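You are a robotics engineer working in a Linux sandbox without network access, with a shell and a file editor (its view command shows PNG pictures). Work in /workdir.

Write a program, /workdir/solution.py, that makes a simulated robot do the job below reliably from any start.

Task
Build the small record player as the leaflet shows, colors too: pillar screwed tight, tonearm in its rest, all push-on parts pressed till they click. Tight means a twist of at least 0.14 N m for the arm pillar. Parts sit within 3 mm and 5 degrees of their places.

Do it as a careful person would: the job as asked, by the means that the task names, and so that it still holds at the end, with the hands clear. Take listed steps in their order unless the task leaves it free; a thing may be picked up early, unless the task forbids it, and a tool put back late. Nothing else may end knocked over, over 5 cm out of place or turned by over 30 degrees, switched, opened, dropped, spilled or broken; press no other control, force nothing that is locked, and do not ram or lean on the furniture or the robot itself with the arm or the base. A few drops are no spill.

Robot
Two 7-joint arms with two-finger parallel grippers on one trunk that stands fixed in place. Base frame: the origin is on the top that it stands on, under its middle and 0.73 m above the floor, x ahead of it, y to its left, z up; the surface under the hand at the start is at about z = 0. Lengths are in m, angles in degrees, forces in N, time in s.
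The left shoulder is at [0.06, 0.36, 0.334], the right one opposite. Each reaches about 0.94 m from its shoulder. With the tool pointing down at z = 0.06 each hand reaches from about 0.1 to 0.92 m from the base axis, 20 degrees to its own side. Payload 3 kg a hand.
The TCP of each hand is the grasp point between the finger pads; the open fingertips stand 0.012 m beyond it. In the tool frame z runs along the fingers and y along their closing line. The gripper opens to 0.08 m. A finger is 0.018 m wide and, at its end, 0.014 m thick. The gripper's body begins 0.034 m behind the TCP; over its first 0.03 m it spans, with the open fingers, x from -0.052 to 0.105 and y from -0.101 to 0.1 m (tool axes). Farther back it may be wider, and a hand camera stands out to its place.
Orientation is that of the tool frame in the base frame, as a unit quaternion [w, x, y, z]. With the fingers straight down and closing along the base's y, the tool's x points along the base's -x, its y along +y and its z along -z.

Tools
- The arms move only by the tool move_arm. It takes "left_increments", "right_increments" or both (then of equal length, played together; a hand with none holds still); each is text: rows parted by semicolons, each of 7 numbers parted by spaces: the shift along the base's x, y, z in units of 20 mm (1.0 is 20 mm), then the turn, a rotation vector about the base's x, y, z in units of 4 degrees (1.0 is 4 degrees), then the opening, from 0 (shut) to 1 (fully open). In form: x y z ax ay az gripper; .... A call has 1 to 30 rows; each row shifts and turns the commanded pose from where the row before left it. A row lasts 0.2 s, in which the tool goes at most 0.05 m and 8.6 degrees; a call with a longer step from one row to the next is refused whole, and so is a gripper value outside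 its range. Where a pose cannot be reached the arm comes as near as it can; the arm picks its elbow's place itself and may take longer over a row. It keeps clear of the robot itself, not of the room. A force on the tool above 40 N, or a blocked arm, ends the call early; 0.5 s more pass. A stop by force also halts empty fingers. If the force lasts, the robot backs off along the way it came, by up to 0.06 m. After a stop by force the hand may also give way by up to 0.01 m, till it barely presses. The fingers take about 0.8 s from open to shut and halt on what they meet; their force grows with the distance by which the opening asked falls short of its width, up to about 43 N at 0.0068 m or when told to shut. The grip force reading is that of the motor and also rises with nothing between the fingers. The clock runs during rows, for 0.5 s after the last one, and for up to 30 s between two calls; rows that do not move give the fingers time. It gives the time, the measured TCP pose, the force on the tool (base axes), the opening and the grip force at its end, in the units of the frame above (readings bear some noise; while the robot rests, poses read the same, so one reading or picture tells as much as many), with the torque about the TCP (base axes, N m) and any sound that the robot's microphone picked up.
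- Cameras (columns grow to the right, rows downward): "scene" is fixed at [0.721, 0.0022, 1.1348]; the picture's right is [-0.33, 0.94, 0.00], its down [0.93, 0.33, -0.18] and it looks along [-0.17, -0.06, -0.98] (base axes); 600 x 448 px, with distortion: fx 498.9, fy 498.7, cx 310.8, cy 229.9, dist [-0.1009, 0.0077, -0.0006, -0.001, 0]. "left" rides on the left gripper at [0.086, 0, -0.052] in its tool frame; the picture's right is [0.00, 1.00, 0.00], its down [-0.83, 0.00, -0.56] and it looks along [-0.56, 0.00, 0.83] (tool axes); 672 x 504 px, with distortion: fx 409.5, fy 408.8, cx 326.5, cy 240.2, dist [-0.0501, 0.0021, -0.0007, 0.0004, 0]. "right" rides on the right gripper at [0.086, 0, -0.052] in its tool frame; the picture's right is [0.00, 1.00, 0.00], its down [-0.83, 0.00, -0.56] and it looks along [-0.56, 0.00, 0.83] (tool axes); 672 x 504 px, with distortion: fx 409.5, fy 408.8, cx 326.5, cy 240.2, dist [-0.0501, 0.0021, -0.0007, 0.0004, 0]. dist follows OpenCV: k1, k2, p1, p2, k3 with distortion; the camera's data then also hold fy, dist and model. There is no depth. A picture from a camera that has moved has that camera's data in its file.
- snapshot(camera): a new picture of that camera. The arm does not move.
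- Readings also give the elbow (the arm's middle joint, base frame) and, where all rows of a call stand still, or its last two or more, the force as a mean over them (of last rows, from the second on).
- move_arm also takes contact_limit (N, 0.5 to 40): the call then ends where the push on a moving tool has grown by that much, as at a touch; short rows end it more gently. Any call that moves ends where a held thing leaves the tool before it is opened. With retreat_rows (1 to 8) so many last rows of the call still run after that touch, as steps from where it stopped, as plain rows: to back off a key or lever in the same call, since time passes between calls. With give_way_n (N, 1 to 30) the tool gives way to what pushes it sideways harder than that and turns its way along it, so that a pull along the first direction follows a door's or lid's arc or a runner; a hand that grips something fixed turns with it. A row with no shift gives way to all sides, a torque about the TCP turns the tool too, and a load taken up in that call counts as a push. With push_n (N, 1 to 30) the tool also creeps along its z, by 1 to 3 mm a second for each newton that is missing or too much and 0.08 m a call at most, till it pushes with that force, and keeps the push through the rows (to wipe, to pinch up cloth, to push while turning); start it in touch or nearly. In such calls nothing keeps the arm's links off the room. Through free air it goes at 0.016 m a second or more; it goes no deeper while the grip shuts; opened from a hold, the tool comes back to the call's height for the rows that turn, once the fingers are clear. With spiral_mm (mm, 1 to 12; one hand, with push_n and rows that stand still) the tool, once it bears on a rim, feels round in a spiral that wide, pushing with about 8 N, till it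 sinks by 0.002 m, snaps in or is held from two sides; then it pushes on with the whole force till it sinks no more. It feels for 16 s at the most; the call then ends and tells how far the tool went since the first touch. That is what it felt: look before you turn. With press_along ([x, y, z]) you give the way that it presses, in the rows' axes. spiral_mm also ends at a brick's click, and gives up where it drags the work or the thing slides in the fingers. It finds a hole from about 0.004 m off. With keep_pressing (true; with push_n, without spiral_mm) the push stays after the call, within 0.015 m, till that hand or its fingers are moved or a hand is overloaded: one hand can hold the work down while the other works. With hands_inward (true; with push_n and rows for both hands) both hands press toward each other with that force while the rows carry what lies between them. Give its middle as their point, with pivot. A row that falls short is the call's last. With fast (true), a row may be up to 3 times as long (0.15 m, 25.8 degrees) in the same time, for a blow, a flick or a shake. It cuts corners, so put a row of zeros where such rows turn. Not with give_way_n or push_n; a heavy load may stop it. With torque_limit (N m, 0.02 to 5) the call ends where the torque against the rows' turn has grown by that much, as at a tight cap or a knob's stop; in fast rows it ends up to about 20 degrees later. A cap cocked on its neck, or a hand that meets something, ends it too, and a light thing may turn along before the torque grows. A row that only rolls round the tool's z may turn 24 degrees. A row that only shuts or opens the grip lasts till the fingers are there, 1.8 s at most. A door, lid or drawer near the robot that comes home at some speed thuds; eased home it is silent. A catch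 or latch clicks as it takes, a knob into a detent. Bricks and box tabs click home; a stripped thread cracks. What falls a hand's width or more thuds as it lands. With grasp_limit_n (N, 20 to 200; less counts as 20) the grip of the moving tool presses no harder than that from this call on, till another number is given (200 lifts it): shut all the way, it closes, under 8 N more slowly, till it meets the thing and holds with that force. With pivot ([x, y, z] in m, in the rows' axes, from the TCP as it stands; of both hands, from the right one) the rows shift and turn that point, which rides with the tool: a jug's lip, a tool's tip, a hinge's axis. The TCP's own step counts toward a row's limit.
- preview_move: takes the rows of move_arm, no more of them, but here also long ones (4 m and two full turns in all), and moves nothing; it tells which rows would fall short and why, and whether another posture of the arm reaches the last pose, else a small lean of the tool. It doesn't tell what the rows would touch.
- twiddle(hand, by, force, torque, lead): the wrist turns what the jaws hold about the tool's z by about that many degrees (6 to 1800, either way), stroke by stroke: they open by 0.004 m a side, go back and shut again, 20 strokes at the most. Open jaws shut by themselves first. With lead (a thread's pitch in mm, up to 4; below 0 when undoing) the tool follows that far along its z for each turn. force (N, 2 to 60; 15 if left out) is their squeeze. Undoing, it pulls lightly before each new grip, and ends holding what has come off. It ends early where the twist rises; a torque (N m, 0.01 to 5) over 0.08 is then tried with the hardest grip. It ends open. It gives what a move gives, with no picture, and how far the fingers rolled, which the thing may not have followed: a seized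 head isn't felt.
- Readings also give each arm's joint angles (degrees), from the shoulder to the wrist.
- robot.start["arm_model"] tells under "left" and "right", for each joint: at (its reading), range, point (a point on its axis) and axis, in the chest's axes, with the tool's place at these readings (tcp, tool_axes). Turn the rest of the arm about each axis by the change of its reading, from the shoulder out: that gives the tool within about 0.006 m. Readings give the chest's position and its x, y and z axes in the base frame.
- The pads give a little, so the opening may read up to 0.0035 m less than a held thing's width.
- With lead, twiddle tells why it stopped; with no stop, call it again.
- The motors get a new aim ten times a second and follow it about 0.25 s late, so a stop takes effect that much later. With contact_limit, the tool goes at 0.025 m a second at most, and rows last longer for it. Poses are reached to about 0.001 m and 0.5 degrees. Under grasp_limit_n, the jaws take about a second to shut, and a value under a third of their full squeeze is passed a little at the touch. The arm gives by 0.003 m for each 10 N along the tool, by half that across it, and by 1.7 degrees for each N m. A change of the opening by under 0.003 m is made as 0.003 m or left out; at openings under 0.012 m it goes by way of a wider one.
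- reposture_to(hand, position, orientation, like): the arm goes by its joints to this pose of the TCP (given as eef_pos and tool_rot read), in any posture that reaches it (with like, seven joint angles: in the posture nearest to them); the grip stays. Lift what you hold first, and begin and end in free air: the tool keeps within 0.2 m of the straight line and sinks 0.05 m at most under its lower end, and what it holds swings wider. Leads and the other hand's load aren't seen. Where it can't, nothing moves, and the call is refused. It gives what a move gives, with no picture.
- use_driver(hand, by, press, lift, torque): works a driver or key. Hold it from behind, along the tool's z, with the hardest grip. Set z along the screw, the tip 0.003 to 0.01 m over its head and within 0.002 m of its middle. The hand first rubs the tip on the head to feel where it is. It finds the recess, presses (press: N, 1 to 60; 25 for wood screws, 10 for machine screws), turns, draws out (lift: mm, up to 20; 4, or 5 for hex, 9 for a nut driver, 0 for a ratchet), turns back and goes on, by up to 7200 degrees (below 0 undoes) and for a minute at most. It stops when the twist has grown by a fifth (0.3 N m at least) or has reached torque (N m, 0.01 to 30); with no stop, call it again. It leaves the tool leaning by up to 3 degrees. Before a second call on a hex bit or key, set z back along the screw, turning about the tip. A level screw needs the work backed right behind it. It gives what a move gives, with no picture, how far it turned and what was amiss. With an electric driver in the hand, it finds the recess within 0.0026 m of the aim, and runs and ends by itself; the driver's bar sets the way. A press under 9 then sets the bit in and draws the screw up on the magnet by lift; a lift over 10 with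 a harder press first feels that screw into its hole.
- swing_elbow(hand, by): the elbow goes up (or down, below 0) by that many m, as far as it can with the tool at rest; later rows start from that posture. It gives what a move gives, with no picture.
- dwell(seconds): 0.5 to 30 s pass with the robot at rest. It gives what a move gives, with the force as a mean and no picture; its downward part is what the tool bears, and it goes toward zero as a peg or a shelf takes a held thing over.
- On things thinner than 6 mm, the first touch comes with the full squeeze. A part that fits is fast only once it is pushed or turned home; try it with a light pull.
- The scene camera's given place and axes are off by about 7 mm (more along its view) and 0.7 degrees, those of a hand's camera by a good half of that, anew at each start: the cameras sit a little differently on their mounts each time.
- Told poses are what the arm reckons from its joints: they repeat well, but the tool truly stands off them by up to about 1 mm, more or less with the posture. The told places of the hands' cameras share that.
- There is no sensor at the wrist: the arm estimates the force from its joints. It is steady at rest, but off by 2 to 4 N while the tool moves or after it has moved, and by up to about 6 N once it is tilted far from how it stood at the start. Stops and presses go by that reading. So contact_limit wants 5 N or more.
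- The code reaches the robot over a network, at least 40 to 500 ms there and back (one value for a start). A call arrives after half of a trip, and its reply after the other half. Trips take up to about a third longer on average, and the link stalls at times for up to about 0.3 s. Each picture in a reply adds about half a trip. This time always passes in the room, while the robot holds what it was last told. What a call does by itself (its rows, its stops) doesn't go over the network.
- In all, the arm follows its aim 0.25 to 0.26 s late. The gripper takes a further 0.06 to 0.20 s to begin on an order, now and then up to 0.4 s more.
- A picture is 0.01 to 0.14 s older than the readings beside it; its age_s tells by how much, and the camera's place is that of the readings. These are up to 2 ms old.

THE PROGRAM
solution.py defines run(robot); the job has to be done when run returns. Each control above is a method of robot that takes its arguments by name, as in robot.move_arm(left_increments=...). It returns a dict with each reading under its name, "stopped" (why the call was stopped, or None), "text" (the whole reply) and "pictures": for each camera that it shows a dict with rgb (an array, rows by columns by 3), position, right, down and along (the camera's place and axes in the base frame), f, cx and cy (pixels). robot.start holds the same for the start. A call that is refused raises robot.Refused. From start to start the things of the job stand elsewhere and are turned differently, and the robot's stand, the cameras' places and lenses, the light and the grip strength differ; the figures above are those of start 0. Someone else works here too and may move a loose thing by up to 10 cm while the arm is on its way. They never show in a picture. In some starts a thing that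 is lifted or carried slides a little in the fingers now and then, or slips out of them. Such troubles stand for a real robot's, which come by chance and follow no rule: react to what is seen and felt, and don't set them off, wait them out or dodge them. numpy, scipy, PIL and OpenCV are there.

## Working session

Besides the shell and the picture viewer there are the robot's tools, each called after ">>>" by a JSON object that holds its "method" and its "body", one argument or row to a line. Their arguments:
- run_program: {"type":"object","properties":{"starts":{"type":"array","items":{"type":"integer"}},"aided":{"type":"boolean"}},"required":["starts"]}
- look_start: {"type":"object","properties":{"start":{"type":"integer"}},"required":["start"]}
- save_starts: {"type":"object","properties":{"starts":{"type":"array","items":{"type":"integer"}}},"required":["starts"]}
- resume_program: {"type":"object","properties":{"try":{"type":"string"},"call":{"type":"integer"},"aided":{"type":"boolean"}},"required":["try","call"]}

Start 0 reads:
time_s: 0.0
left_eef_pos: [0.4705, 0.2667, 0.3132]
left_tool_rot: [0.0, 0.0, 1.0, 0.0]
left_wrist_force: [0.0, 0.0, 0.0]
left_wrist_torque: [0.0, 0.0, 0.0]
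left_gripper_width: 0.0801
left_finger_force: 0.2
left_joint angles: [7.0, -20.8, 5.6, 143.5, 2.3, 57.3, 10.9]
left_elbow: [0.0239, 0.3557, 0.659]
right_eef_pos: [0.537, -0.2642, 0.3013]
right_tool_rot: [-0.001, -0.001, 1.0, 0.0]
right_wrist_force: [0.0, 0.0, 0.0]
right_wrist_torque: [0.0, 0.0, 0.0]
right_gripper_width: 0.0801
right_finger_force: 0.1
right_joint angles: [6.0, -8.4, 5.3, 133.0, 0.9, 55.5, 10.6]
right_elbow: [0.094, -0.349, 0.659]
chest position: [-0.0, 0.0002, 0.334]
chest axes: [[1.0, 0.0, 0.0], [0.0, 1.0, 0.0], [0.0, 0.0, 1.0]]
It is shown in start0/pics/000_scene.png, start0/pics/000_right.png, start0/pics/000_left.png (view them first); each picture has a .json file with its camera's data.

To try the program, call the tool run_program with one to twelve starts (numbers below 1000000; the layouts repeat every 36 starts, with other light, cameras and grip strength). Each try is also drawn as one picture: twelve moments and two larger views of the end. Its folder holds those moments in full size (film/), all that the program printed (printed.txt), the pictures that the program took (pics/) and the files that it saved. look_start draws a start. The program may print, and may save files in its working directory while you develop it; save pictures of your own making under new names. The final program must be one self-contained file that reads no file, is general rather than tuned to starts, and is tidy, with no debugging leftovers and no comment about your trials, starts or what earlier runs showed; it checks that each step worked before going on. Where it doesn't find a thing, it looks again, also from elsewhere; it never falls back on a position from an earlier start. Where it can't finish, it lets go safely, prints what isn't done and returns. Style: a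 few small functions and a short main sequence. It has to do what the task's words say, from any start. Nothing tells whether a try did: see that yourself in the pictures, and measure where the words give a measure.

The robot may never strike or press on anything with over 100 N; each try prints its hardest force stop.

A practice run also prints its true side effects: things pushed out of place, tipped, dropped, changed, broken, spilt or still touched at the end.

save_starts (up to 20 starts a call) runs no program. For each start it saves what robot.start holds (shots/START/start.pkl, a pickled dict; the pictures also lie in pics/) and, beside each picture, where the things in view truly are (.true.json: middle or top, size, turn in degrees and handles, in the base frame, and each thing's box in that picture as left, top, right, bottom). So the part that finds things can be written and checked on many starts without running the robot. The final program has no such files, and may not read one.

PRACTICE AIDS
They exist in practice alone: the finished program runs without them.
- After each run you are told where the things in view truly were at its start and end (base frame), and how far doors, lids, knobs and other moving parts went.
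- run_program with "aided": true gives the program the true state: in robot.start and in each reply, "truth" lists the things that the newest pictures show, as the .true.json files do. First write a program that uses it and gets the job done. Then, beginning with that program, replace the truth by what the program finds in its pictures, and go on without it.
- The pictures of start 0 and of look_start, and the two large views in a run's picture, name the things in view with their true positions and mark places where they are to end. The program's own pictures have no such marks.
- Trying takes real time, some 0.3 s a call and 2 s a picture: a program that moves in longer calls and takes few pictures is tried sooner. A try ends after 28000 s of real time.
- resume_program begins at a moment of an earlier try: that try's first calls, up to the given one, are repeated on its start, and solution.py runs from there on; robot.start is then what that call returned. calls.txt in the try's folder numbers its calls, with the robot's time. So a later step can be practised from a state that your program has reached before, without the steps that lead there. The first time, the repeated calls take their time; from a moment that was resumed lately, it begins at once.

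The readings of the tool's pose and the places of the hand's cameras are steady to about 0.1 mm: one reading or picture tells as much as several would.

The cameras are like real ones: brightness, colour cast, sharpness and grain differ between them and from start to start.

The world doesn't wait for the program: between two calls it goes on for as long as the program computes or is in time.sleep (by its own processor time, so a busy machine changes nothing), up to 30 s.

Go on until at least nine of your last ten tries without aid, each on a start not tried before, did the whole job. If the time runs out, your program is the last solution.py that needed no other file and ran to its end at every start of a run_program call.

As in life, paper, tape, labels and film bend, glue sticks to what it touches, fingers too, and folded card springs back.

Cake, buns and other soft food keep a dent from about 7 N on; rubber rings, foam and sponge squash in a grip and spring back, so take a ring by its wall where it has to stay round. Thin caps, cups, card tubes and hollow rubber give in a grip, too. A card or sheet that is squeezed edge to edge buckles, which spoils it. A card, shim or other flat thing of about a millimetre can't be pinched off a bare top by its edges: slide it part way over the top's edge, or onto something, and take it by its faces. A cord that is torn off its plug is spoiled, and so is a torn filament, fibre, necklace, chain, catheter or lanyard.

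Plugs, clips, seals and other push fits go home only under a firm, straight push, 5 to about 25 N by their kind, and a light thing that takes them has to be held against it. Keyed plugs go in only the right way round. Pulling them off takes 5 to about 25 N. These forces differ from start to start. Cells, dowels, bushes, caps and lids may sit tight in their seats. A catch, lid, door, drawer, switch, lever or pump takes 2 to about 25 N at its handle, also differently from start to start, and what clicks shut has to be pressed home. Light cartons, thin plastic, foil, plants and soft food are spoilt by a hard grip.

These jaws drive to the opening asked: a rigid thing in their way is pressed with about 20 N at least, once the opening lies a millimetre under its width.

```bash
cd /workdir; ls -laR . | head -50; cat start0/pics/*.json; nproc; python3 -c "import cv2, scipy, numpy; print(cv2.__version__, scipy.__version__, numpy.__version__)"; python3 --version; pip list 2>/dev/null
```

```text
.:
total 16
drwxr-xr-x  4 agent agent 4096 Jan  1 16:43 .
drwxr-xr-x 22 root  root  4096 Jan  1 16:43 ..
drwxr-xr-x  2 agent agent 4096 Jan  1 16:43 pics
drwxr-xr-x  3 agent agent 4096 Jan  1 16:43 start0

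./pics:
total 8
drwxr-xr-x 2 agent agent 4096 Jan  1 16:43 .
drwxr-xr-x 4 agent agent 4096 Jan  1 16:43 ..

./start0:
total 12
drwxr-xr-x 3 agent agent 4096 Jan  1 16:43 .
drwxr-xr-x 4 agent agent 4096 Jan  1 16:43 ..
drwxr-xr-x 2 agent agent 4096 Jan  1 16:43 pics

./start0/pics:
total 1280
drwxr-xr-x 2 agent agent   4096 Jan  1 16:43 .
drwxr-xr-x 3 agent agent   4096 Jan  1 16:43 ..
-rw-r--r-- 1 agent agent    272 Jan  1  1970 000_left.json
-rw-r--r-- 1 agent agent 390336 Jan  1  1970 000_left.png
-rw-r--r-- 1 agent agent    273 Jan  1  1970 000_right.json
-rw-r--r-- 1 agent agent 475562 Jan  1  1970 000_right.png
-rw-r--r-- 1 agent agent    275 Jan  1  1970 000_scene.json
-rw-r--r-- 1 agent agent 415822 Jan  1  1970 000_scene.png
{"position": [0.3841, 0.2662, 0.3651], "right": [-0.001, 1.0, 0.0005], "down": [0.8268, 0.0005, 0.5625], "along": [0.5625, 0.001, -0.8268], "f": 409.5, "cx": 326.5, "cy": 240.2, "fy": 408.8, "dist": [-0.0501, 0.0021, -0.0007, 0.0004, 0], "model": "radial", "age_s": 0.101}{"position": [0.4511, -0.2641, 0.3535], "right": [-0.0023, 1.0, 0.0004], "down": [0.8271, 0.0017, 0.562], "along": [0.562, 0.0016, -0.8271], "f": 409.5, "cx": 326.5, "cy": 240.2, "fy": 408.8, "dist": [-0.0501, 0.0021, -0.0007, 0.0004, 0], "model": "radial", "age_s": 0.094}{"position": [0.721, 0.0022, 1.1348], "right": [-0.3327, 0.943, 0.0], "down": [0.9282, 0.3275, -0.1766], "along": [-0.1665, -0.0588, -0.9843], "f": 498.9, "cx": 310.8, "cy": 229.9, "fy": 498.7, "dist": [-0.1009, 0.0077, -0.0006, -0.001, 0], "model": "radial", "age_s": 0.092}2
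4.12.0 1.16.1 2.3.5
Python 3.13.15
```

View /workdir/start0/pics/000_scene.png

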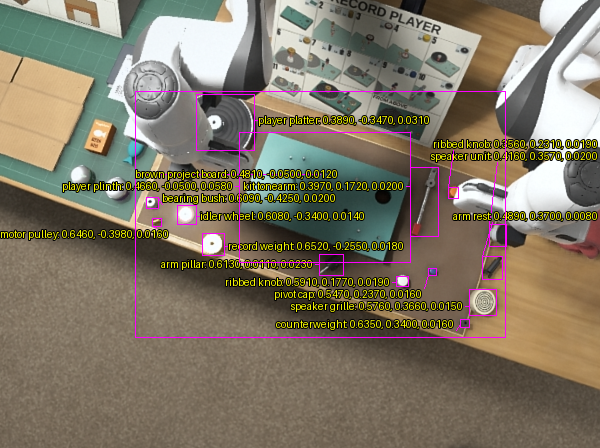

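View /workdir/start0/pics/000_right.png

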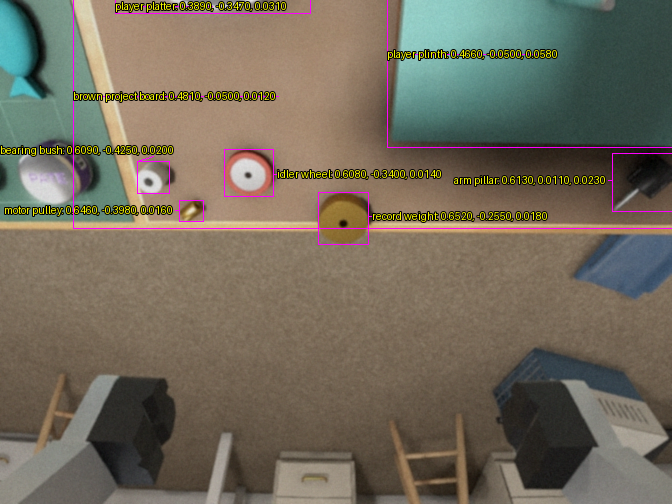

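View /workdir/start0/pics/000_left.png

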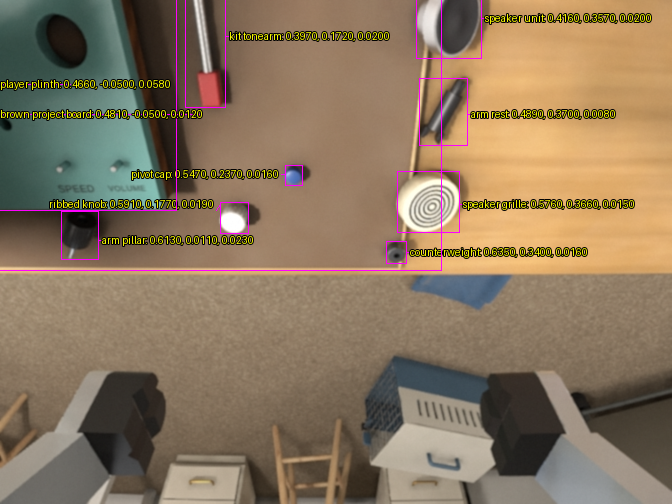

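>>> {"method": "save_starts", "body": {
  "starts": [0,1,2,3,4,5,6,7,8,9,10,11,12,13,14,15,16,17,18,19]
}}

```text
shots/0: start.pkl, pics/000_scene.true.json, pics/000_right.true.json, pics/000_left.true.json
shots/1: start.pkl, pics/000_scene.true.json, pics/000_right.true.json, pics/000_left.true.json
shots/2: start.pkl, pics/000_scene.true.json, pics/000_right.true.json, pics/000_left.true.json
shots/3: start.pkl, pics/000_scene.true.json, pics/000_right.true.json, pics/000_left.true.json
shots/4: start.pkl, pics/000_scene.true.json, pics/000_right.true.json, pics/000_left.true.json
shots/5: start.pkl, pics/000_scene.true.json, pics/000_right.true.json, pics/000_left.true.json
shots/6: start.pkl, pics/000_scene.true.json, pics/000_right.true.json, pics/000_left.true.json
shots/7: start.pkl, pics/000_scene.true.json, pics/000_right.true.json, pics/000_left.true.json
shots/8: start.pkl, pics/000_scene.true.json, pics/000_right.true.json, pics/000_left.true.json
shots/9: start.pkl, pics/000_scene.true.json, pics/000_right.true.json, pics/000_left.true.json
shots/10: start.pkl, pics/000_scene.true.json, pics/000_right.true.json, pics/000_left.true.json
shots/11: start.pkl, pics/000_scene.true.json, pics/000_right.true.json, pics/000_left.true.json
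shots/12: start.pkl, pics/000_scene.true.json, pics/000_right.true.json, pics/000_left.true.json
shots/13: start.pkl, pics/000_scene.true.json, pics/000_right.true.json, pics/000_left.true.json
shots/14: start.pkl, pics/000_scene.true.json, pics/000_right.true.json, pics/000_left.true.json
shots/15: start.pkl, pics/000_scene.true.json, pics/000_right.true.json, pics/000_left.true.json
shots/16: start.pkl, pics/000_scene.true.json, pics/000_right.true.json, pics/000_left.true.json
shots/17: start.pkl, pics/000_scene.true.json, pics/000_right.true.json, pics/000_left.true.json
shots/18: start.pkl, pics/000_scene.true.json, pics/000_right.true.json, pics/000_left.true.json
shots/19: start.pkl, pics/000_scene.true.json, pics/000_right.true.json, pics/000_left.true.json
```

>>> {"method": "look_start", "body": {
  "start": 1
}}

```text
time_s: 0.0
left_eef_pos: [0.5121, 0.1953, 0.3027]
left_tool_rot: [0.0, 0.0, 1.0, 0.0]
left_wrist_force: [0.0, 0.0, 0.0]
left_wrist_torque: [0.0, 0.0, 0.0]
left_gripper_width: 0.0799
left_finger_force: 0.0
left_joint angles: [13.6, -9.4, 6.3, 133.8, 1.2, 55.6, 19.1]
left_elbow: [0.0859, 0.344, 0.6588]
right_eef_pos: [0.5786, -0.279, 0.2691]
right_tool_rot: [0.0, 0.0, 1.0, 0.0]
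right_wrist_force: [0.0, 0.0, 0.0]
right_wrist_torque: [0.0, 0.0, 0.0]
right_gripper_width: 0.0799
right_finger_force: 0.0
right_joint angles: [4.1, 0.3, 4.8, 128.0, 0.0, 51.7, 8.9]
right_elbow: [0.1429, -0.347, 0.6501]
chest position: [-0.0001, 0.0001, 0.334]
chest axes: [[1.0, 0.0, 0.0], [0.0, 1.0, 0.0], [0.0, 0.0, 1.0]]
pictures: runs/002_start1/pics/000_scene.png, runs/002_start1/pics/000_right.png, runs/002_start1/pics/000_left.png
```

```bash
cd /workdir; ls -R shots/0; cat shots/0/pics/000_scene.true.json; echo; python3 -c "
import pickle
s=pickle.load(open('shots/0/start.pkl','rb'))
for k,v in s.items():
    if k=='pictures':
        for c,p in v.items(): print(c,{a:(b.shape if a=='rgb' else b) for a,b in p.items()})
    else: print(k,repr(v))
"
```

```text
shots/0:
pics
start.pkl

shots/0/pics:
000_left.json
000_left.png
000_left.true.json
000_right.json
000_right.png
000_right.true.json
000_scene.json
000_scene.png
000_scene.true.json
{"time_s": 0.0, "things": [{"name": "idler wheel", "centre": [0.608, -0.34, 0.014], "size": [0.042, 0.042, 0.009], "yaw": 90.0, "tilt": 0, "foot_top_z": [0.009, 0.018], "box": [177, 205, 196, 224]}, {"name": "bearing bush", "centre": [0.609, -0.425, 0.02], "size": [0.022, 0.021, 0.022], "yaw": 50.0, "tilt": 0, "foot_top_z": [0.009, 0.031], "box": [146, 197, 158, 208]}, {"name": "player platter", "centre": [0.389, -0.347, 0.031], "size": [0.177, 0.177, 0.044], "yaw": 90.0, "tilt": 0, "foot_top_z": [0.009, 0.053], "box": [196, 94, 254, 150]}, {"name": "record weight", "centre": [0.652, -0.255, 0.018], "size": [0.046, 0.046, 0.018], "yaw": -91.0, "tilt": 0, "foot_top_z": [0.009, 0.027], "box": [202, 233, 224, 255]}, {"name": "kit tonearm", "centre": [0.397, 0.172, 0.02], "size": [0.02, 0.17, 0.021], "yaw": 90.0, "tilt": 0, "foot_top_z":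 [0.009, 0.03], "box": [410, 167, 438, 236]}, {"name": "counterweight", "centre": [0.635, 0.34, 0.016], "size": [0.019, 0.018, 0.013], "yaw": -65.0, "tilt": 0, "foot_top_z": [0.009, 0.022], "box": [460, 319, 469, 327]}, {"name": "speaker unit", "centre": [0.416, 0.357, 0.02], "size": [0.05, 0.05, 0.026], "yaw": -27.0, "tilt": 35, "foot_top_z": [-0.01, 0.051], "box": [489, 224, 506, 246]}, {"name": "motor pulley", "centre": [0.646, -0.398, 0.016], "size": [0.014, 0.014, 0.018], "yaw": -144.0, "tilt": 90, "foot_top_z": [0.007, 0.024], "box": [152, 218, 161, 226]}, {"name": "arm pillar", "centre": [0.613, 0.011, 0.023], "size": [0.027, 0.027, 0.055], "yaw": 57.0, "tilt": 90, "foot_top_z": [0.005, 0.04], "box": [319, 254, 343, 275]}, {"name": "arm rest", "centre": [0.489, 0.37, 0.008], "size": [0.019, 0.016, 0.056], "yaw": 68.0, "tilt": 90, "foot_top_z": [0.0, 0.016], "box": [482, 256, 502, 279]}, {"name": "pivot cap", "centre": [0.547, 0.237, 0.016], "size": [0.016, 0.016, 0.013], "yaw": -33.0, "tilt": 0, "foot_top_z": [0.009, 0.022], "box": [428, 268, 436, 275]}, {"name": "speaker grille", "centre": [0.576, 0.366, 0.015], "size": [0.058, 0.058, 0.018], "yaw": -99.0, "tilt": 12, "foot_top_z": [-0.001, 0.031], "box": [469, 289, 496, 315]}, {"name": "ribbed knob", "centre": [0.591, 0.177, 0.019], "size": [0.024, 0.024, 0.02], "yaw": 77.0, "tilt": 0, "foot_top_z": [0.009, 0.029], "box": [396, 276, 408, 286]}, {"name": "ribbed knob", "centre": [0.356, 0.231, 0.019], "size": [0.024, 0.024, 0.02], "yaw": 133.0, "tilt": 0, "foot_top_z": [0.009, 0.029], "box": [448, 187, 458, 198]}, {"name": "player plinth", "centre": [0.466, -0.05, 0.058], "size": [0.34, 0.2, 0.098], "yaw": 90.0, "tilt": 0, "foot_top_z": [0.009, 0.107], "box": [239, 132, 410, 262]}, {"name": "brown project board",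 "centre": [0.481, -0.05, 0.012], "size": [0.8, 0.37, 0.023], "yaw": 90.0, "tilt": 0, "foot_top_z": [0.0, 0.023], "box": [135, 91, 505, 337]}]}
stopped None
text 'time_s: 0.0\nleft_eef_pos: [0.4705, 0.2667, 0.3132]\nleft_tool_rot: [0.0, 0.0, 1.0, 0.0]\nleft_wrist_force: [0.0, 0.0, 0.0]\nleft_wrist_torque: [0.0, 0.0, 0.0]\nleft_gripper_width: 0.0801\nleft_finger_force: 0.2\nleft_joint angles: [7.0, -20.8, 5.6, 143.5, 2.3, 57.3, 10.9]\nleft_elbow: [0.0239, 0.3557, 0.659]\nright_eef_pos: [0.537, -0.2642, 0.3013]\nright_tool_rot: [-0.001, -0.001, 1.0, 0.0]\nright_wrist_force: [0.0, 0.0, 0.0]\nright_wrist_torque: [0.0, 0.0, 0.0]\nright_gripper_width: 0.0801\nright_finger_force: 0.1\nright_joint angles: [6.0, -8.4, 5.3, 133.0, 0.9, 55.5, 10.6]\nright_elbow: [0.094, -0.349, 0.659]\nchest position: [-0.0, 0.0002, 0.334]\nchest axes: [[1.0, 0.0, 0.0], [0.0, 1.0, 0.0], [0.0, 0.0, 1.0]]'
time_s 0.0
left_eef_pos [0.4705, 0.2667, 0.3132]
left_tool_rot [0.0, 0.0, 1.0, 0.0]
left_wrist_force [0.0, 0.0, 0.0]
left_wrist_torque [0.0, 0.0, 0.0]
left_gripper_width 0.0801
left_finger_force 0.2
left_joint angles [7.0, -20.8, 5.6, 143.5, 2.3, 57.3, 10.9]
left_elbow [0.0239, 0.3557, 0.659]
right_eef_pos [0.537, -0.2642, 0.3013]
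right_tool_rot [-0.001, -0.001, 1.0, 0.0]
right_wrist_force [0.0, 0.0, 0.0]
right_wrist_torque [0.0, 0.0, 0.0]
right_gripper_width 0.0801
right_finger_force 0.1
right_joint angles [6.0, -8.4, 5.3, 133.0, 0.9, 55.5, 10.6]
right_elbow [0.094, -0.349, 0.659]
chest position [-0.0, 0.0002, 0.334]
chest axes [[1.0, 0.0, 0.0], [0.0, 1.0, 0.0], [0.0, 0.0, 1.0]]
scene {'position': array([0.721 , 0.0022, 1.1348]), 'right': array([-0.3327,  0.943 ,  0.    ]), 'down': array([ 0.9282,  0.3275, -0.1766]), 'along': array([-0.1665, -0.0588, -0.9843]), 'f': 498.9, 'cx': 310.8, 'cy': 229.9, 'fy': 498.7, 'dist': array([-0.1009,  0.0077, -0.0006, -0.001 ,  0.    ]), 'model': 'radial', 'age_s': 0.092, 'rgb': (448, 600, 3)}
right {'position': array([ 0.4511, -0.2641,  0.3535]), 'right': array([-2.3e-03,  1.0e+00,  4.0e-04]), 'down': array([0.8271, 0.0017, 0.562 ]), 'along': array([ 0.562 ,  0.0016, -0.8271]), 'f': 409.5, 'cx': 326.5, 'cy': 240.2, 'fy': 408.8, 'dist': array([-0.0501,  0.0021, -0.0007,  0.0004,  0.    ]), 'model': 'radial', 'age_s': 0.094, 'rgb': (504, 672, 3)}
left {'position': array([0.3841, 0.2662, 0.3651]), 'right': array([-1.e-03,  1.e+00,  5.e-04]), 'down': array([8.268e-01, 5.000e-04, 5.625e-01]), 'along': array([ 0.5625,  0.001 , -0.8268]), 'f': 409.5, 'cx': 326.5, 'cy': 240.2, 'fy': 408.8, 'dist': array([-0.0501,  0.0021, -0.0007,  0.0004,  0.    ]), 'model': 'radial', 'age_s': 0.101, 'rgb': (504, 672, 3)}
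arm_model {'left': {'at': [6.96, -20.8, 5.57, 143.46, 2.35, 57.3, 10.89], 'range': [[-164.0, 164.0], [-99.0, 99.0], [-164.0, 164.0], [6.0, 174.0], [-164.0, 164.0], [-33.0, 179.0], [-209.0, 119.0]], 'point': [[0.06, 0.36, 0.0], [0.06, 0.36, 0.0], [-0.0514, 0.3736, 0.2954], [0.0238, 0.3563, 0.3246], [0.3842, 0.2835, 0.1863], [0.3842, 0.2835, 0.1863], [0.4705, 0.2669, 0.0793]], 'axis': [[0.0, 0.0, -1.0], [0.1211, 0.9926, 0.0], [0.3525, -0.043, -0.9348], [0.2107, 0.977, 0.0345], [-0.826, 0.159, 0.5407], [0.1891, 0.982, 0.0], [0.0006, -0.0001, 1.0]], 'slides': [False, False, False, False, False, False, False], 'tcp': [0.4705, 0.2669, -0.0207], 'tool_axes': [[-1.0, 0.0001, 0.0006], [0.0001, 1.0, 0.0001], [-0.0006, 0.0001, -1.0]]}, 'right': {'at': [5.96, -8.38, 5.27, 132.95, 0.95, 55.47, 10.58], 'range': [[-164.0, 164.0], [-99.0, 99.0], [-164.0, 164.0], [6.0, 174.0], [-164.0, 164.0], [-33.0, 179.0], [-209.0, 119.0]], 'point': [[0.06, -0.36, 0.0], [0.06, -0.36, 0.0], [0.0142, -0.3648, 0.3127], [0.0942, -0.3488, 0.3246], [0.4507, -0.2804, 0.1745], [0.4507, -0.2804, 0.1745], [0.537, -0.2642, 0.0674]], 'axis': [[0.0, 0.0, 1.0], [-0.1039, 0.9946, 0.0], [-0.145, -0.0151, 0.9893], [-0.1939, 0.9809, -0.0134], [0.809, 0.1521, -0.5678], [-0.1847, 0.9828, 0.0002], [-0.0012, 0.0, -1.0]], 'slides': [False, False, False, False, False, False, False], 'tcp': [0.5369, -0.2642, -0.0326], 'tool_axes': [[-1.0, -0.0011, 0.0012], [-0.0011, 1.0, 0.0], [-0.0012, 0.0, -1.0]]}}
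```

View /workdir/runs/002_start1/pics/000_scene.png

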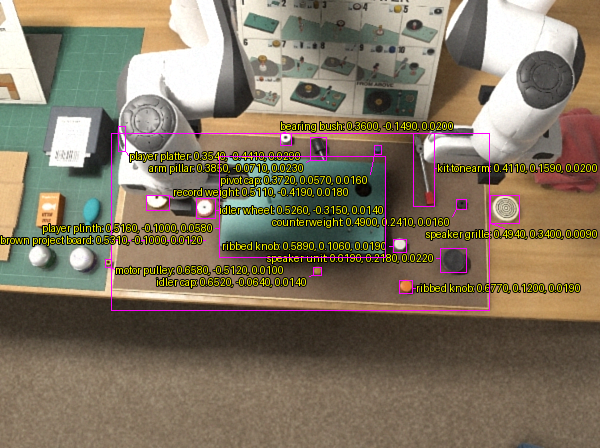

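```bash
cd /workdir; mkdir -p tmp; cat > tools.py <<'E'
import pickle, json, glob, numpy as np, cv2
from PIL import Image
def load(s): return pickle.load(open(f'/workdir/shots/{s}/start.pkl','rb'))
def truth(s):
    out={}
    for c in ('scene','left','right'):
        for t in json.load(open(f'/workdir/shots/{s}/pics/000_{c}.true.json'))['things']:
            out[(t['name'],tuple(t['centre']))]=t
    return list(out.values())
def save(name,img,scale=1):
    if scale!=1: img=cv2.resize(img,None,fx=scale,fy=scale,interpolation=cv2.INTER_CUBIC)
    Image.fromarray(img).save('/workdir/tmp/'+name)
def grid(imgs,cols):
    h=max(i.shape[0] for i in imgs); w=max(i.shape[1] for i in imgs)
    rows=(len(imgs)+cols-1)//cols
    G=np.zeros((rows*h,cols*w,3),np.uint8)
    for k,i in enumerate(imgs):
        G[k//cols*h:k//cols*h+i.shape[0],k%cols*w:k%cols*w+i.shape[1]]=i
    return G
E
python3 -c "
from tools import *
s=load(0)
save('a.png',s['pictures']['scene']['rgb'][0:340,110:530],3.4)
save('b.png',grid([load(i)['pictures']['scene']['rgb'][:360] for i in range(1,10)],3))
for i in range(20):
    T=truth(i)
    print(i,len(T),[ (t['name'],t['centre'],t['yaw'],t['size']) for t in T if 'plinth' in t['name'] or 'board' in t['name']])
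import collections
D=collections.defaultdict(list)
for i in range(20):
    for t in truth(i): D[t['name']].append((i,t))
for n,l in D.items():
    print(n,len(l),collections.Counter(tuple(t['size']) for i,t in l).most_common(4))
    print('   tilt',[t['tilt'] for i,t in l])
    print('   z',[t['foot_top_z'][0] for i,t in l])
"
```

```text
0 16 [('player plinth', [0.466, -0.05, 0.058], 90.0, [0.34, 0.2, 0.098]), ('brown project board', [0.481, -0.05, 0.012], 90.0, [0.8, 0.37, 0.023])]
1 16 [('player plinth', [0.516, -0.1, 0.058], 90.0, [0.34, 0.2, 0.098]), ('brown project board', [0.531, -0.1, 0.012], 90.0, [0.8, 0.37, 0.023])]
2 16 [('player plinth', [0.516, 0.0, 0.058], 90.0, [0.34, 0.2, 0.098])]
3 16 [('player plinth', [0.516, 0.0, 0.058], 90.0, [0.34, 0.2, 0.098]), ('brown project board', [0.531, 0.0, 0.012], 90.0, [0.8, 0.37, 0.023])]
4 16 [('player plinth', [0.516, 0.0, 0.058], 90.0, [0.34, 0.2, 0.098])]
5 16 []
6 16 [('player plinth', [0.566, 0.05, 0.058], 90.0, [0.34, 0.2, 0.098])]
7 16 [('player plinth', [0.516, 0.0, 0.058], 90.0, [0.34, 0.2, 0.098])]
8 16 [('player plinth', [0.516, 0.05, 0.058], 90.0, [0.34, 0.2, 0.098])]
9 16 [('player plinth', [0.516, 0.0, 0.058], 90.0, [0.34, 0.2, 0.098])]
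10 16 [('player plinth', [0.516, 0.05, 0.058], 90.0, [0.34, 0.2, 0.098])]
11 16 [('player plinth', [0.516, 0.0, 0.058], 90.0, [0.34, 0.2, 0.098])]
12 16 [('player plinth', [0.516, 0.0, 0.058], 90.0, [0.34, 0.2, 0.098])]
13 16 [('player plinth', [0.516, 0.0, 0.058], 90.0, [0.34, 0.2, 0.098])]
14 16 [('player plinth', [0.516, 0.0, 0.058], 90.0, [0.34, 0.2, 0.098]), ('brown project board', [0.531, 0.0, 0.012], 90.0, [0.8, 0.37, 0.023])]
15 16 [('player plinth', [0.516, 0.05, 0.058], 90.0, [0.34, 0.2, 0.098])]
16 16 [('player plinth', [0.516, -0.1, 0.058], 90.0, [0.34, 0.2, 0.098])]
17 16 [('player plinth', [0.566, 0.05, 0.058], 90.0, [0.34, 0.2, 0.098])]
18 16 [('player plinth', [0.516, 0.0, 0.058], 90.0, [0.34, 0.2, 0.098]), ('brown project board', [0.531, 0.0, 0.012], 90.0, [0.8, 0.37, 0.023])]
19 16 [('player plinth', [0.516, 0.0, 0.058], 90.0, [0.34, 0.2, 0.098])]
idler wheel 20 [((0.042, 0.042, 0.009), 20)]
   tilt [0, 0, 0, 0, 0, 0, 0, 0, 0, 0, 0, 0, 0, 0, 0, 0, 0, 0, 0, 0]
   z [0.009, 0.009, 0.009, 0.009, 0.009, 0.009, 0.009, 0.009, 0.009, 0.009, 0.009, 0.009, 0.009, 0.009, 0.009, 0.009, 0.009, 0.009, 0.009, 0.009]
bearing bush 20 [((0.022, 0.021, 0.022), 20)]
   tilt [0, 0, 0, 0, 0, 0, 0, 0, 0, 0, 10, 0, 22, 0, 22, 0, 0, 0, 0, 0]
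   z [0.009, 0.009, 0.009, 0.009, 0.009, 0.009, 0.009, 0.009, 0.009, 0.009, -0.001, 0.009, 0.0, 0.009, 0.002, 0.009, 0.009, 0.009, 0.009, 0.009]
player platter 20 [((0.177, 0.177, 0.044), 20)]
   tilt [0, 4, 0, 0, 0, 0, 0, 0, 6, 0, 0, 0, 0, 0, 0, 5, 0, 0, 0, 0]
   z [0.009, -0.001, 0.009, 0.009, 0.009, 0.009, 0.009, 0.009, -0.002, 0.009, 0.009, 0.009, 0.009, 0.009, 0.009, -0.003, 0.009, 0.009, 0.009, 0.009]
record weight 20 [((0.046, 0.046, 0.018), 20)]
   tilt [0, 0, 0, 0, 0, 0, 0, 0, 0, 0, 0, 0, 0, 0, 0, 0, 0, 0, 0, 0]
   z [0.009, 0.009, 0.009, 0.009, 0.009, 0.009, 0.009, 0.009, 0.009, 0.009, 0.009, 0.009, 0.009, 0.009, 0.009, 0.009, 0.009, 0.009, 0.009, 0.009]
kit tonearm 20 [((0.02, 0.17, 0.021), 20)]
   tilt [0, 0, 0, 0, 0, 0, 0, 0, 0, 0, 0, 0, 0, 0, 0, 0, 0, 0, 0, 0]
   z [0.009, 0.009, 0.009, 0.009, 0.009, 0.009, 0.009, 0.009, 0.009, 0.009, 0.009, 0.009, 0.009, 0.009, 0.009, 0.009, 0.009, 0.009, 0.009, 0.009]
counterweight 19 [((0.019, 0.018, 0.013), 19)]
   tilt [0, 0, 0, 0, 0, 0, 0, 0, 0, 0, 0, 0, 0, 0, 0, 0, 0, 90, 0]
   z [0.009, 0.009, 0.009, 0.0, 0.009, 0.009, 0.009, 0.009, 0.009, 0.009, 0.009, 0.0, 0.009, 0.0, 0.0, 0.009, 0.009, 0.0, 0.009]
speaker unit 19 [((0.05, 0.05, 0.026), 19)]
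   tilt [35, 0, 62, 21, 0, 62, 24, 0, 0, 0, 0, 0, 0, 18, 0, 27, 0, 0, 0]
   z [-0.01, 0.009, -0.016, -0.004, 0.009, -0.016, -0.006, 0.0, 0.0, 0.0, 0.009, 0.0, 0.0, -0.005, 0.009, -0.007, 0.0, 0.009, 0.009]
motor pulley 20 [((0.014, 0.014, 0.018), 20)]
   tilt [90, 162, 90, 90, 90, 90, 90, 90, 90, 90, 90, 90, 90, 100, 90, 90, 90, 90, 90, 90]
   z [0.007, -0.001, 0.009, 0.009, 0.007, 0.009, 0.009, 0.007, -0.002, 0.007, 0.009, 0.009, 0.007, -0.003, 0.009, 0.009, 0.007, 0.009, -0.002, 0.007]
arm pillar 20 [((0.027, 0.027, 0.055), 20)]
   tilt [90, 90, 90, 90, 90, 90, 90, 90, 90, 90, 90, 90, 90, 90, 90, 90, 90, 90, 90, 90]
   z [0.005, 0.008, 0.009, 0.009, 0.006, 0.009, 0.009, 0.005, 0.009, 0.007, 0.009, 0.009, 0.006, 0.009, 0.009, 0.009, 0.003, 0.009, 0.007, 0.005]
arm rest 19 [((0.019, 0.016, 0.056), 19)]
   tilt [90, 90, 87, 90, 90, 90, 90, 90, 90, 90, 90, 87, 90, 90, 90, 90, 90, 90, 72]
   z [0.0, 0.009, -0.002, 0.008, -0.002, 0.009, 0.008, 0.009, 0.009, 0.009, 0.009, -0.002, 0.009, 0.009, 0.009, 0.008, 0.009, 0.008, -0.008]
pivot cap 20 [((0.016, 0.016, 0.013), 20)]
   tilt [0, 0, 0, 0, 0, 0, 0, 0, 0, 0, 0, 0, 0, 0, 0, 0, 0, 0, 0, 0]
   z [0.009, 0.009, 0.009, 0.009, 0.009, 0.009, 0.009, 0.009, 0.009, 0.009, 0.009, 0.009, 0.009, 0.009, 0.009, 0.009, 0.009, 0.009, 0.009, 0.009]
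speaker grille 20 [((0.058, 0.058, 0.018), 20)]
   tilt [12, 0, 17, 0, 13, 0, 10, 1, 0, 12, 0, 0, 0, 11, 0, 0, 0, 0, 14, 0]
   z [-0.001, 0.0, -0.004, 0.009, -0.003, 0.009, -0.002, 0.008, 0.009, -0.002, 0.009, 0.009, 0.009, -0.002, 0.009, 0.009, 0.0, 0.009, -0.003, 0.0]
ribbed knob 40 [((0.024, 0.024, 0.02), 40)]
   tilt [0, 0, 0, 0, 0, 0, 0, 0, 0, 0, 0, 0, 0, 0, 0, 0, 0, 0, 0, 0, 0, 0, 0, 0, 0, 0, 0, 90, 0, 0, 0, 0, 0, 0, 0, 0, 0, 0, 0, 0]
   z [0.009, 0.009, 0.009, 0.009, 0.009, 0.009, 0.009, 0.0, 0.009, 0.009, 0.009, 0.009, 0.009, 0.009, 0.009, 0.009, 0.009, 0.009, 0.009, 0.009, 0.009, 0.009, 0.009, 0.009, 0.009, 0.009, 0.009, -0.005, 0.009, 0.009, 0.009, 0.009, 0.009, 0.009, 0.009, 0.009, 0.009, 0.009, 0.009, 0.009]
player plinth 19 [((0.34, 0.2, 0.098), 19)]
   tilt [0, 0, 0, 0, 0, 0, 0, 0, 0, 0, 0, 0, 0, 0, 0, 0, 0, 0, 0]
   z [0.009, 0.009, 0.009, 0.009, 0.009, 0.009, 0.009, 0.009, 0.009, 0.009, 0.009, 0.009, 0.009, 0.009, 0.009, 0.009, 0.009, 0.009, 0.009]
brown project board 5 [((0.8, 0.37, 0.023), 5)]
   tilt [0, 0, 0, 0, 0]
   z [0.0, 0.0, 0.0, 0.0, 0.0]
idler cap 18 [((0.016, 0.016, 0.01), 18)]
   tilt [0, 0, 0, 169, 0, 0, 0, 0, 0, 0, 0, 0, 0, 0, 0, 0, 0, 0]
   z [0.009, 0.009, 0.009, -0.001, 0.009, 0.009, 0.009, 0.009, 0.009, 0.009, 0.009, 0.009, 0.009, 0.009, 0.009, 0.009, 0.009, 0.009]
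small record player leaflet 1 [((0.42, 0.193, 0.265), 1)]
   tilt [0]
   z [0.0]
```

View /workdir/tmp/a.png

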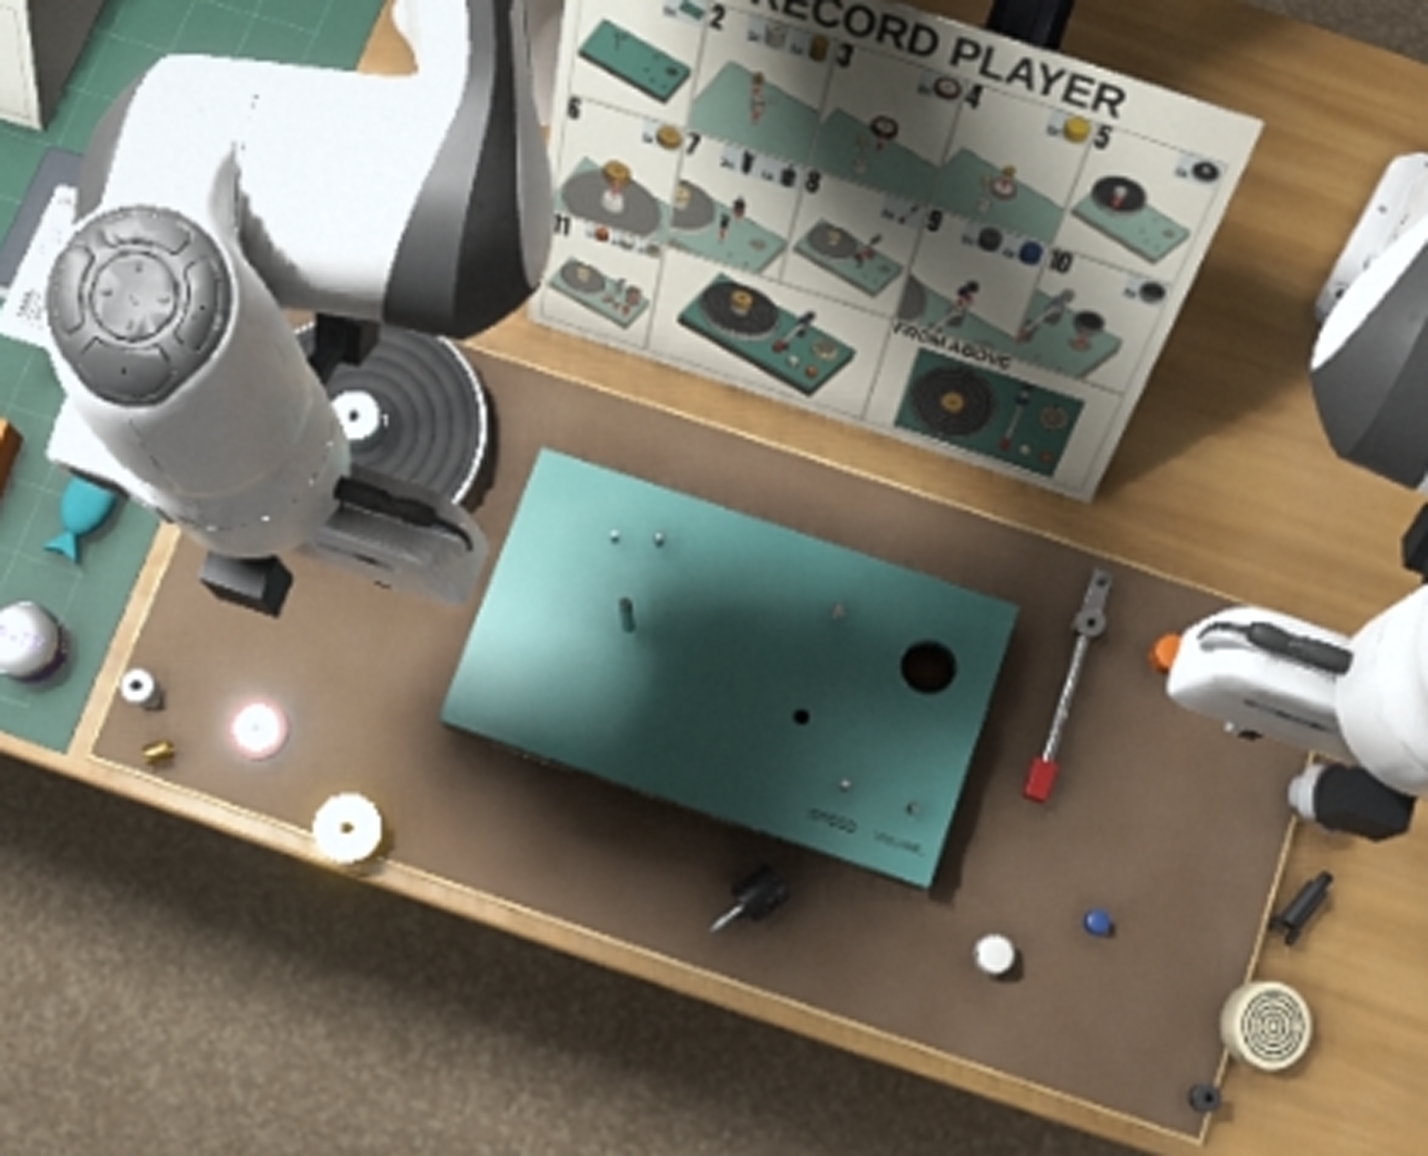

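View /workdir/tmp/b.png

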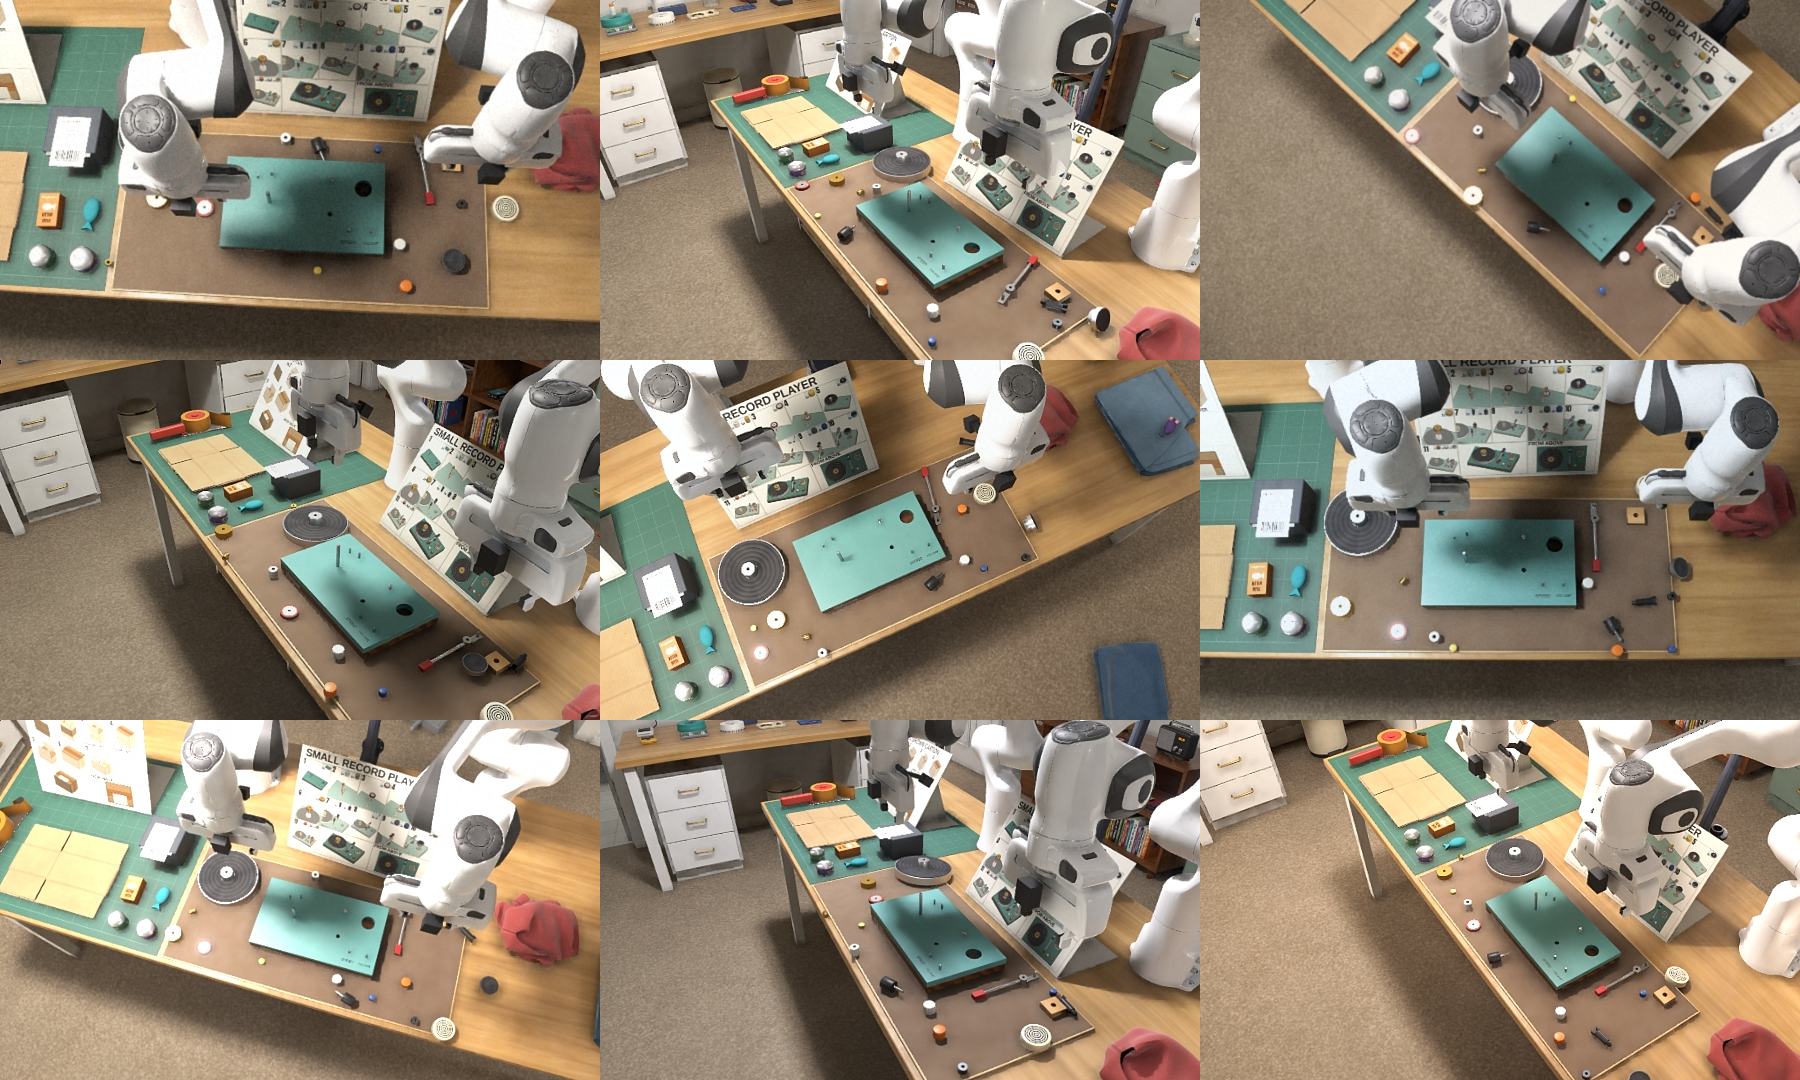

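>>> {"method": "save_starts", "body": {
  "starts": [20,21,22,23,24,25,26,27,28,29,30,31,32,33,34,35,36,37,72,73]
}}

```text
shots/20: start.pkl, pics/000_scene.true.json, pics/000_right.true.json, pics/000_left.true.json
shots/21: start.pkl, pics/000_scene.true.json, pics/000_right.true.json, pics/000_left.true.json
shots/22: start.pkl, pics/000_scene.true.json, pics/000_right.true.json, pics/000_left.true.json
shots/23: start.pkl, pics/000_scene.true.json, pics/000_right.true.json, pics/000_left.true.json
shots/24: start.pkl, pics/000_scene.true.json, pics/000_right.true.json, pics/000_left.true.json
shots/25: start.pkl, pics/000_scene.true.json, pics/000_right.true.json, pics/000_left.true.json
shots/26: start.pkl, pics/000_scene.true.json, pics/000_right.true.json, pics/000_left.true.json
shots/27: start.pkl, pics/000_scene.true.json, pics/000_right.true.json, pics/000_left.true.json
shots/28: start.pkl, pics/000_scene.true.json, pics/000_right.true.json, pics/000_left.true.json
shots/29: start.pkl, pics/000_scene.true.json, pics/000_right.true.json, pics/000_left.true.json
shots/30: start.pkl, pics/000_scene.true.json, pics/000_right.true.json, pics/000_left.true.json
shots/31: start.pkl, pics/000_scene.true.json, pics/000_right.true.json, pics/000_left.true.json
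shots/32: start.pkl, pics/000_scene.true.json, pics/000_right.true.json, pics/000_left.true.json
shots/33: start.pkl, pics/000_scene.true.json, pics/000_right.true.json, pics/000_left.true.json
shots/34: start.pkl, pics/000_scene.true.json, pics/000_right.true.json, pics/000_left.true.json
shots/35: start.pkl, pics/000_scene.true.json, pics/000_right.true.json, pics/000_left.true.json
shots/36: start.pkl, pics/000_scene.true.json, pics/000_right.true.json, pics/000_left.true.json
shots/37: start.pkl, pics/000_scene.true.json, pics/000_right.true.json, pics/000_left.true.json
shots/72: start.pkl, pics/000_scene.true.json, pics/000_right.true.json, pics/000_left.true.json
shots/73: start.pkl, pics/000_scene.true.json, pics/000_right.true.json, pics/000_left.true.json
```

```bash
cd /workdir; cat > explib.py <<'E'
import numpy as np, pickle, cv2
from scipy.spatial.transform import Rotation as Rot
DOWN=np.diag([-1.,1,-1])
def rz(a): return Rot.from_euler('z',a,degrees=True).as_matrix()
def rx(a): return Rot.from_euler('x',a,degrees=True).as_matrix()
def ry(a): return Rot.from_euler('y',a,degrees=True).as_matrix()
def q2R(q): return Rot.from_quat([q[1],q[2],q[3],q[0]]).as_matrix()
def R2q(R):
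    q=Rot.from_matrix(R).as_quat(); return [float(q[3]),float(q[0]),float(q[1]),float(q[2])]
class Rig:
    def __init__(s,robot):
        s.r=robot; s.last=robot.start; s.cmd={}; s.g={}
        for h in ('left','right'):
            s.cmd[h]=s.pose(h); s.g[h]=min(1,s.last[h+'_gripper_width']/0.08)
        s.n=0
    def pose(s,h): return np.array(s.last[h+'_eef_pos']),q2R(s.last[h+'_tool_rot'])
    def go(s,h,p,R=None,g=None,step=0.04,turn=8,hold=0,**kw):
        p0,R0=s.pose(h); R=R0 if R is None else R; p=np.array(p,float)
        if g is not None: s.g[h]=g
        rv=Rot.from_matrix(R@R0.T).as_rotvec(degrees=True)
        n=int(max(1,np.ceil(np.linalg.norm(p-p0)/step),np.ceil(np.linalg.norm(rv)/turn)))
        row=' '.join('%.4f'%v for v in [*((p-p0)/n/0.02),*(rv/n/4),s.g[h]])
        rows=[row]*n+['0 0 0 0 0 0 %.4f'%s.g[h]]*hold
        for k in range(0,len(rows),30):
            s.last=s.r.move_arm(**{h+'_increments':';'.join(rows[k:k+30])},**kw)
            if s.last['stopped']: print('stopped',s.last['stopped']); break
        return s.last
    def snap(s,c,name=None):
        r=s.r.snapshot(camera=c); p=r['pictures'][c]
        pickle.dump(r,open((name or 'v%02d'%s.n)+'.pkl','wb')); s.n+=1
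        return p
E
cat > exp1.py <<'E'
def run(robot):
    import time
    g=Rig(robot)
    t=time.time()
    T={x['name']:x for x in robot.start['truth']} if isinstance(robot.start['truth'],list) else robot.start['truth']
    print(T.keys())
    r=g.go('left',[0.5,0.15,0.32],rz(90)@DOWN)
    print(r['text'], r.keys(), r['pictures'].keys())
    r=g.go('left',[0.5,0.15,0.32],rz(170)@DOWN)
    print(r['text'])
    for y in (0.08,-0.05,-0.15):
      for x,z in ((0.42,0.30),(0.36,0.2)):
        if y<0: g.go('right',[0.5,-0.45,0.3])
        r=g.go('left',[x,y,z],ry(15)@rz(180)@DOWN)
        print(r['left_eef_pos'],r['left_joint angles'])
        g.snap('left')
    print(time.time()-t)
E
cat explib.py exp1.py > solution.py
python3 -c "
from tools import *
for i in range(36):
    for t in truth(i):
        if 'leaf' in t['name'] or 'block' in t['name'] or 'stand' in t['name']: print(i,t)
import collections
print(collections.Counter(t['name'] for i in range(36) for t in truth(i)))
"
```

```text
5 {'name': 'small record player leaflet', 'centre': [0.255, -0.188, 0.133], 'size': [0.42, 0.193, 0.265], 'yaw': 91.0, 'tilt': 0, 'foot_top_z': [0.0, 0.265], 'box': [182, -36, 683, -18]}
Counter({'ribbed knob': 72, 'idler wheel': 36, 'bearing bush': 36, 'player platter': 36, 'record weight': 36, 'kit tonearm': 36, 'motor pulley': 36, 'arm pillar': 36, 'speaker grille': 36, 'counterweight': 35, 'speaker unit': 35, 'arm rest': 35, 'pivot cap': 35, 'idler cap': 34, 'player plinth': 33, 'brown project board': 6, 'pate can': 2, 'small record player leaflet': 1})
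```

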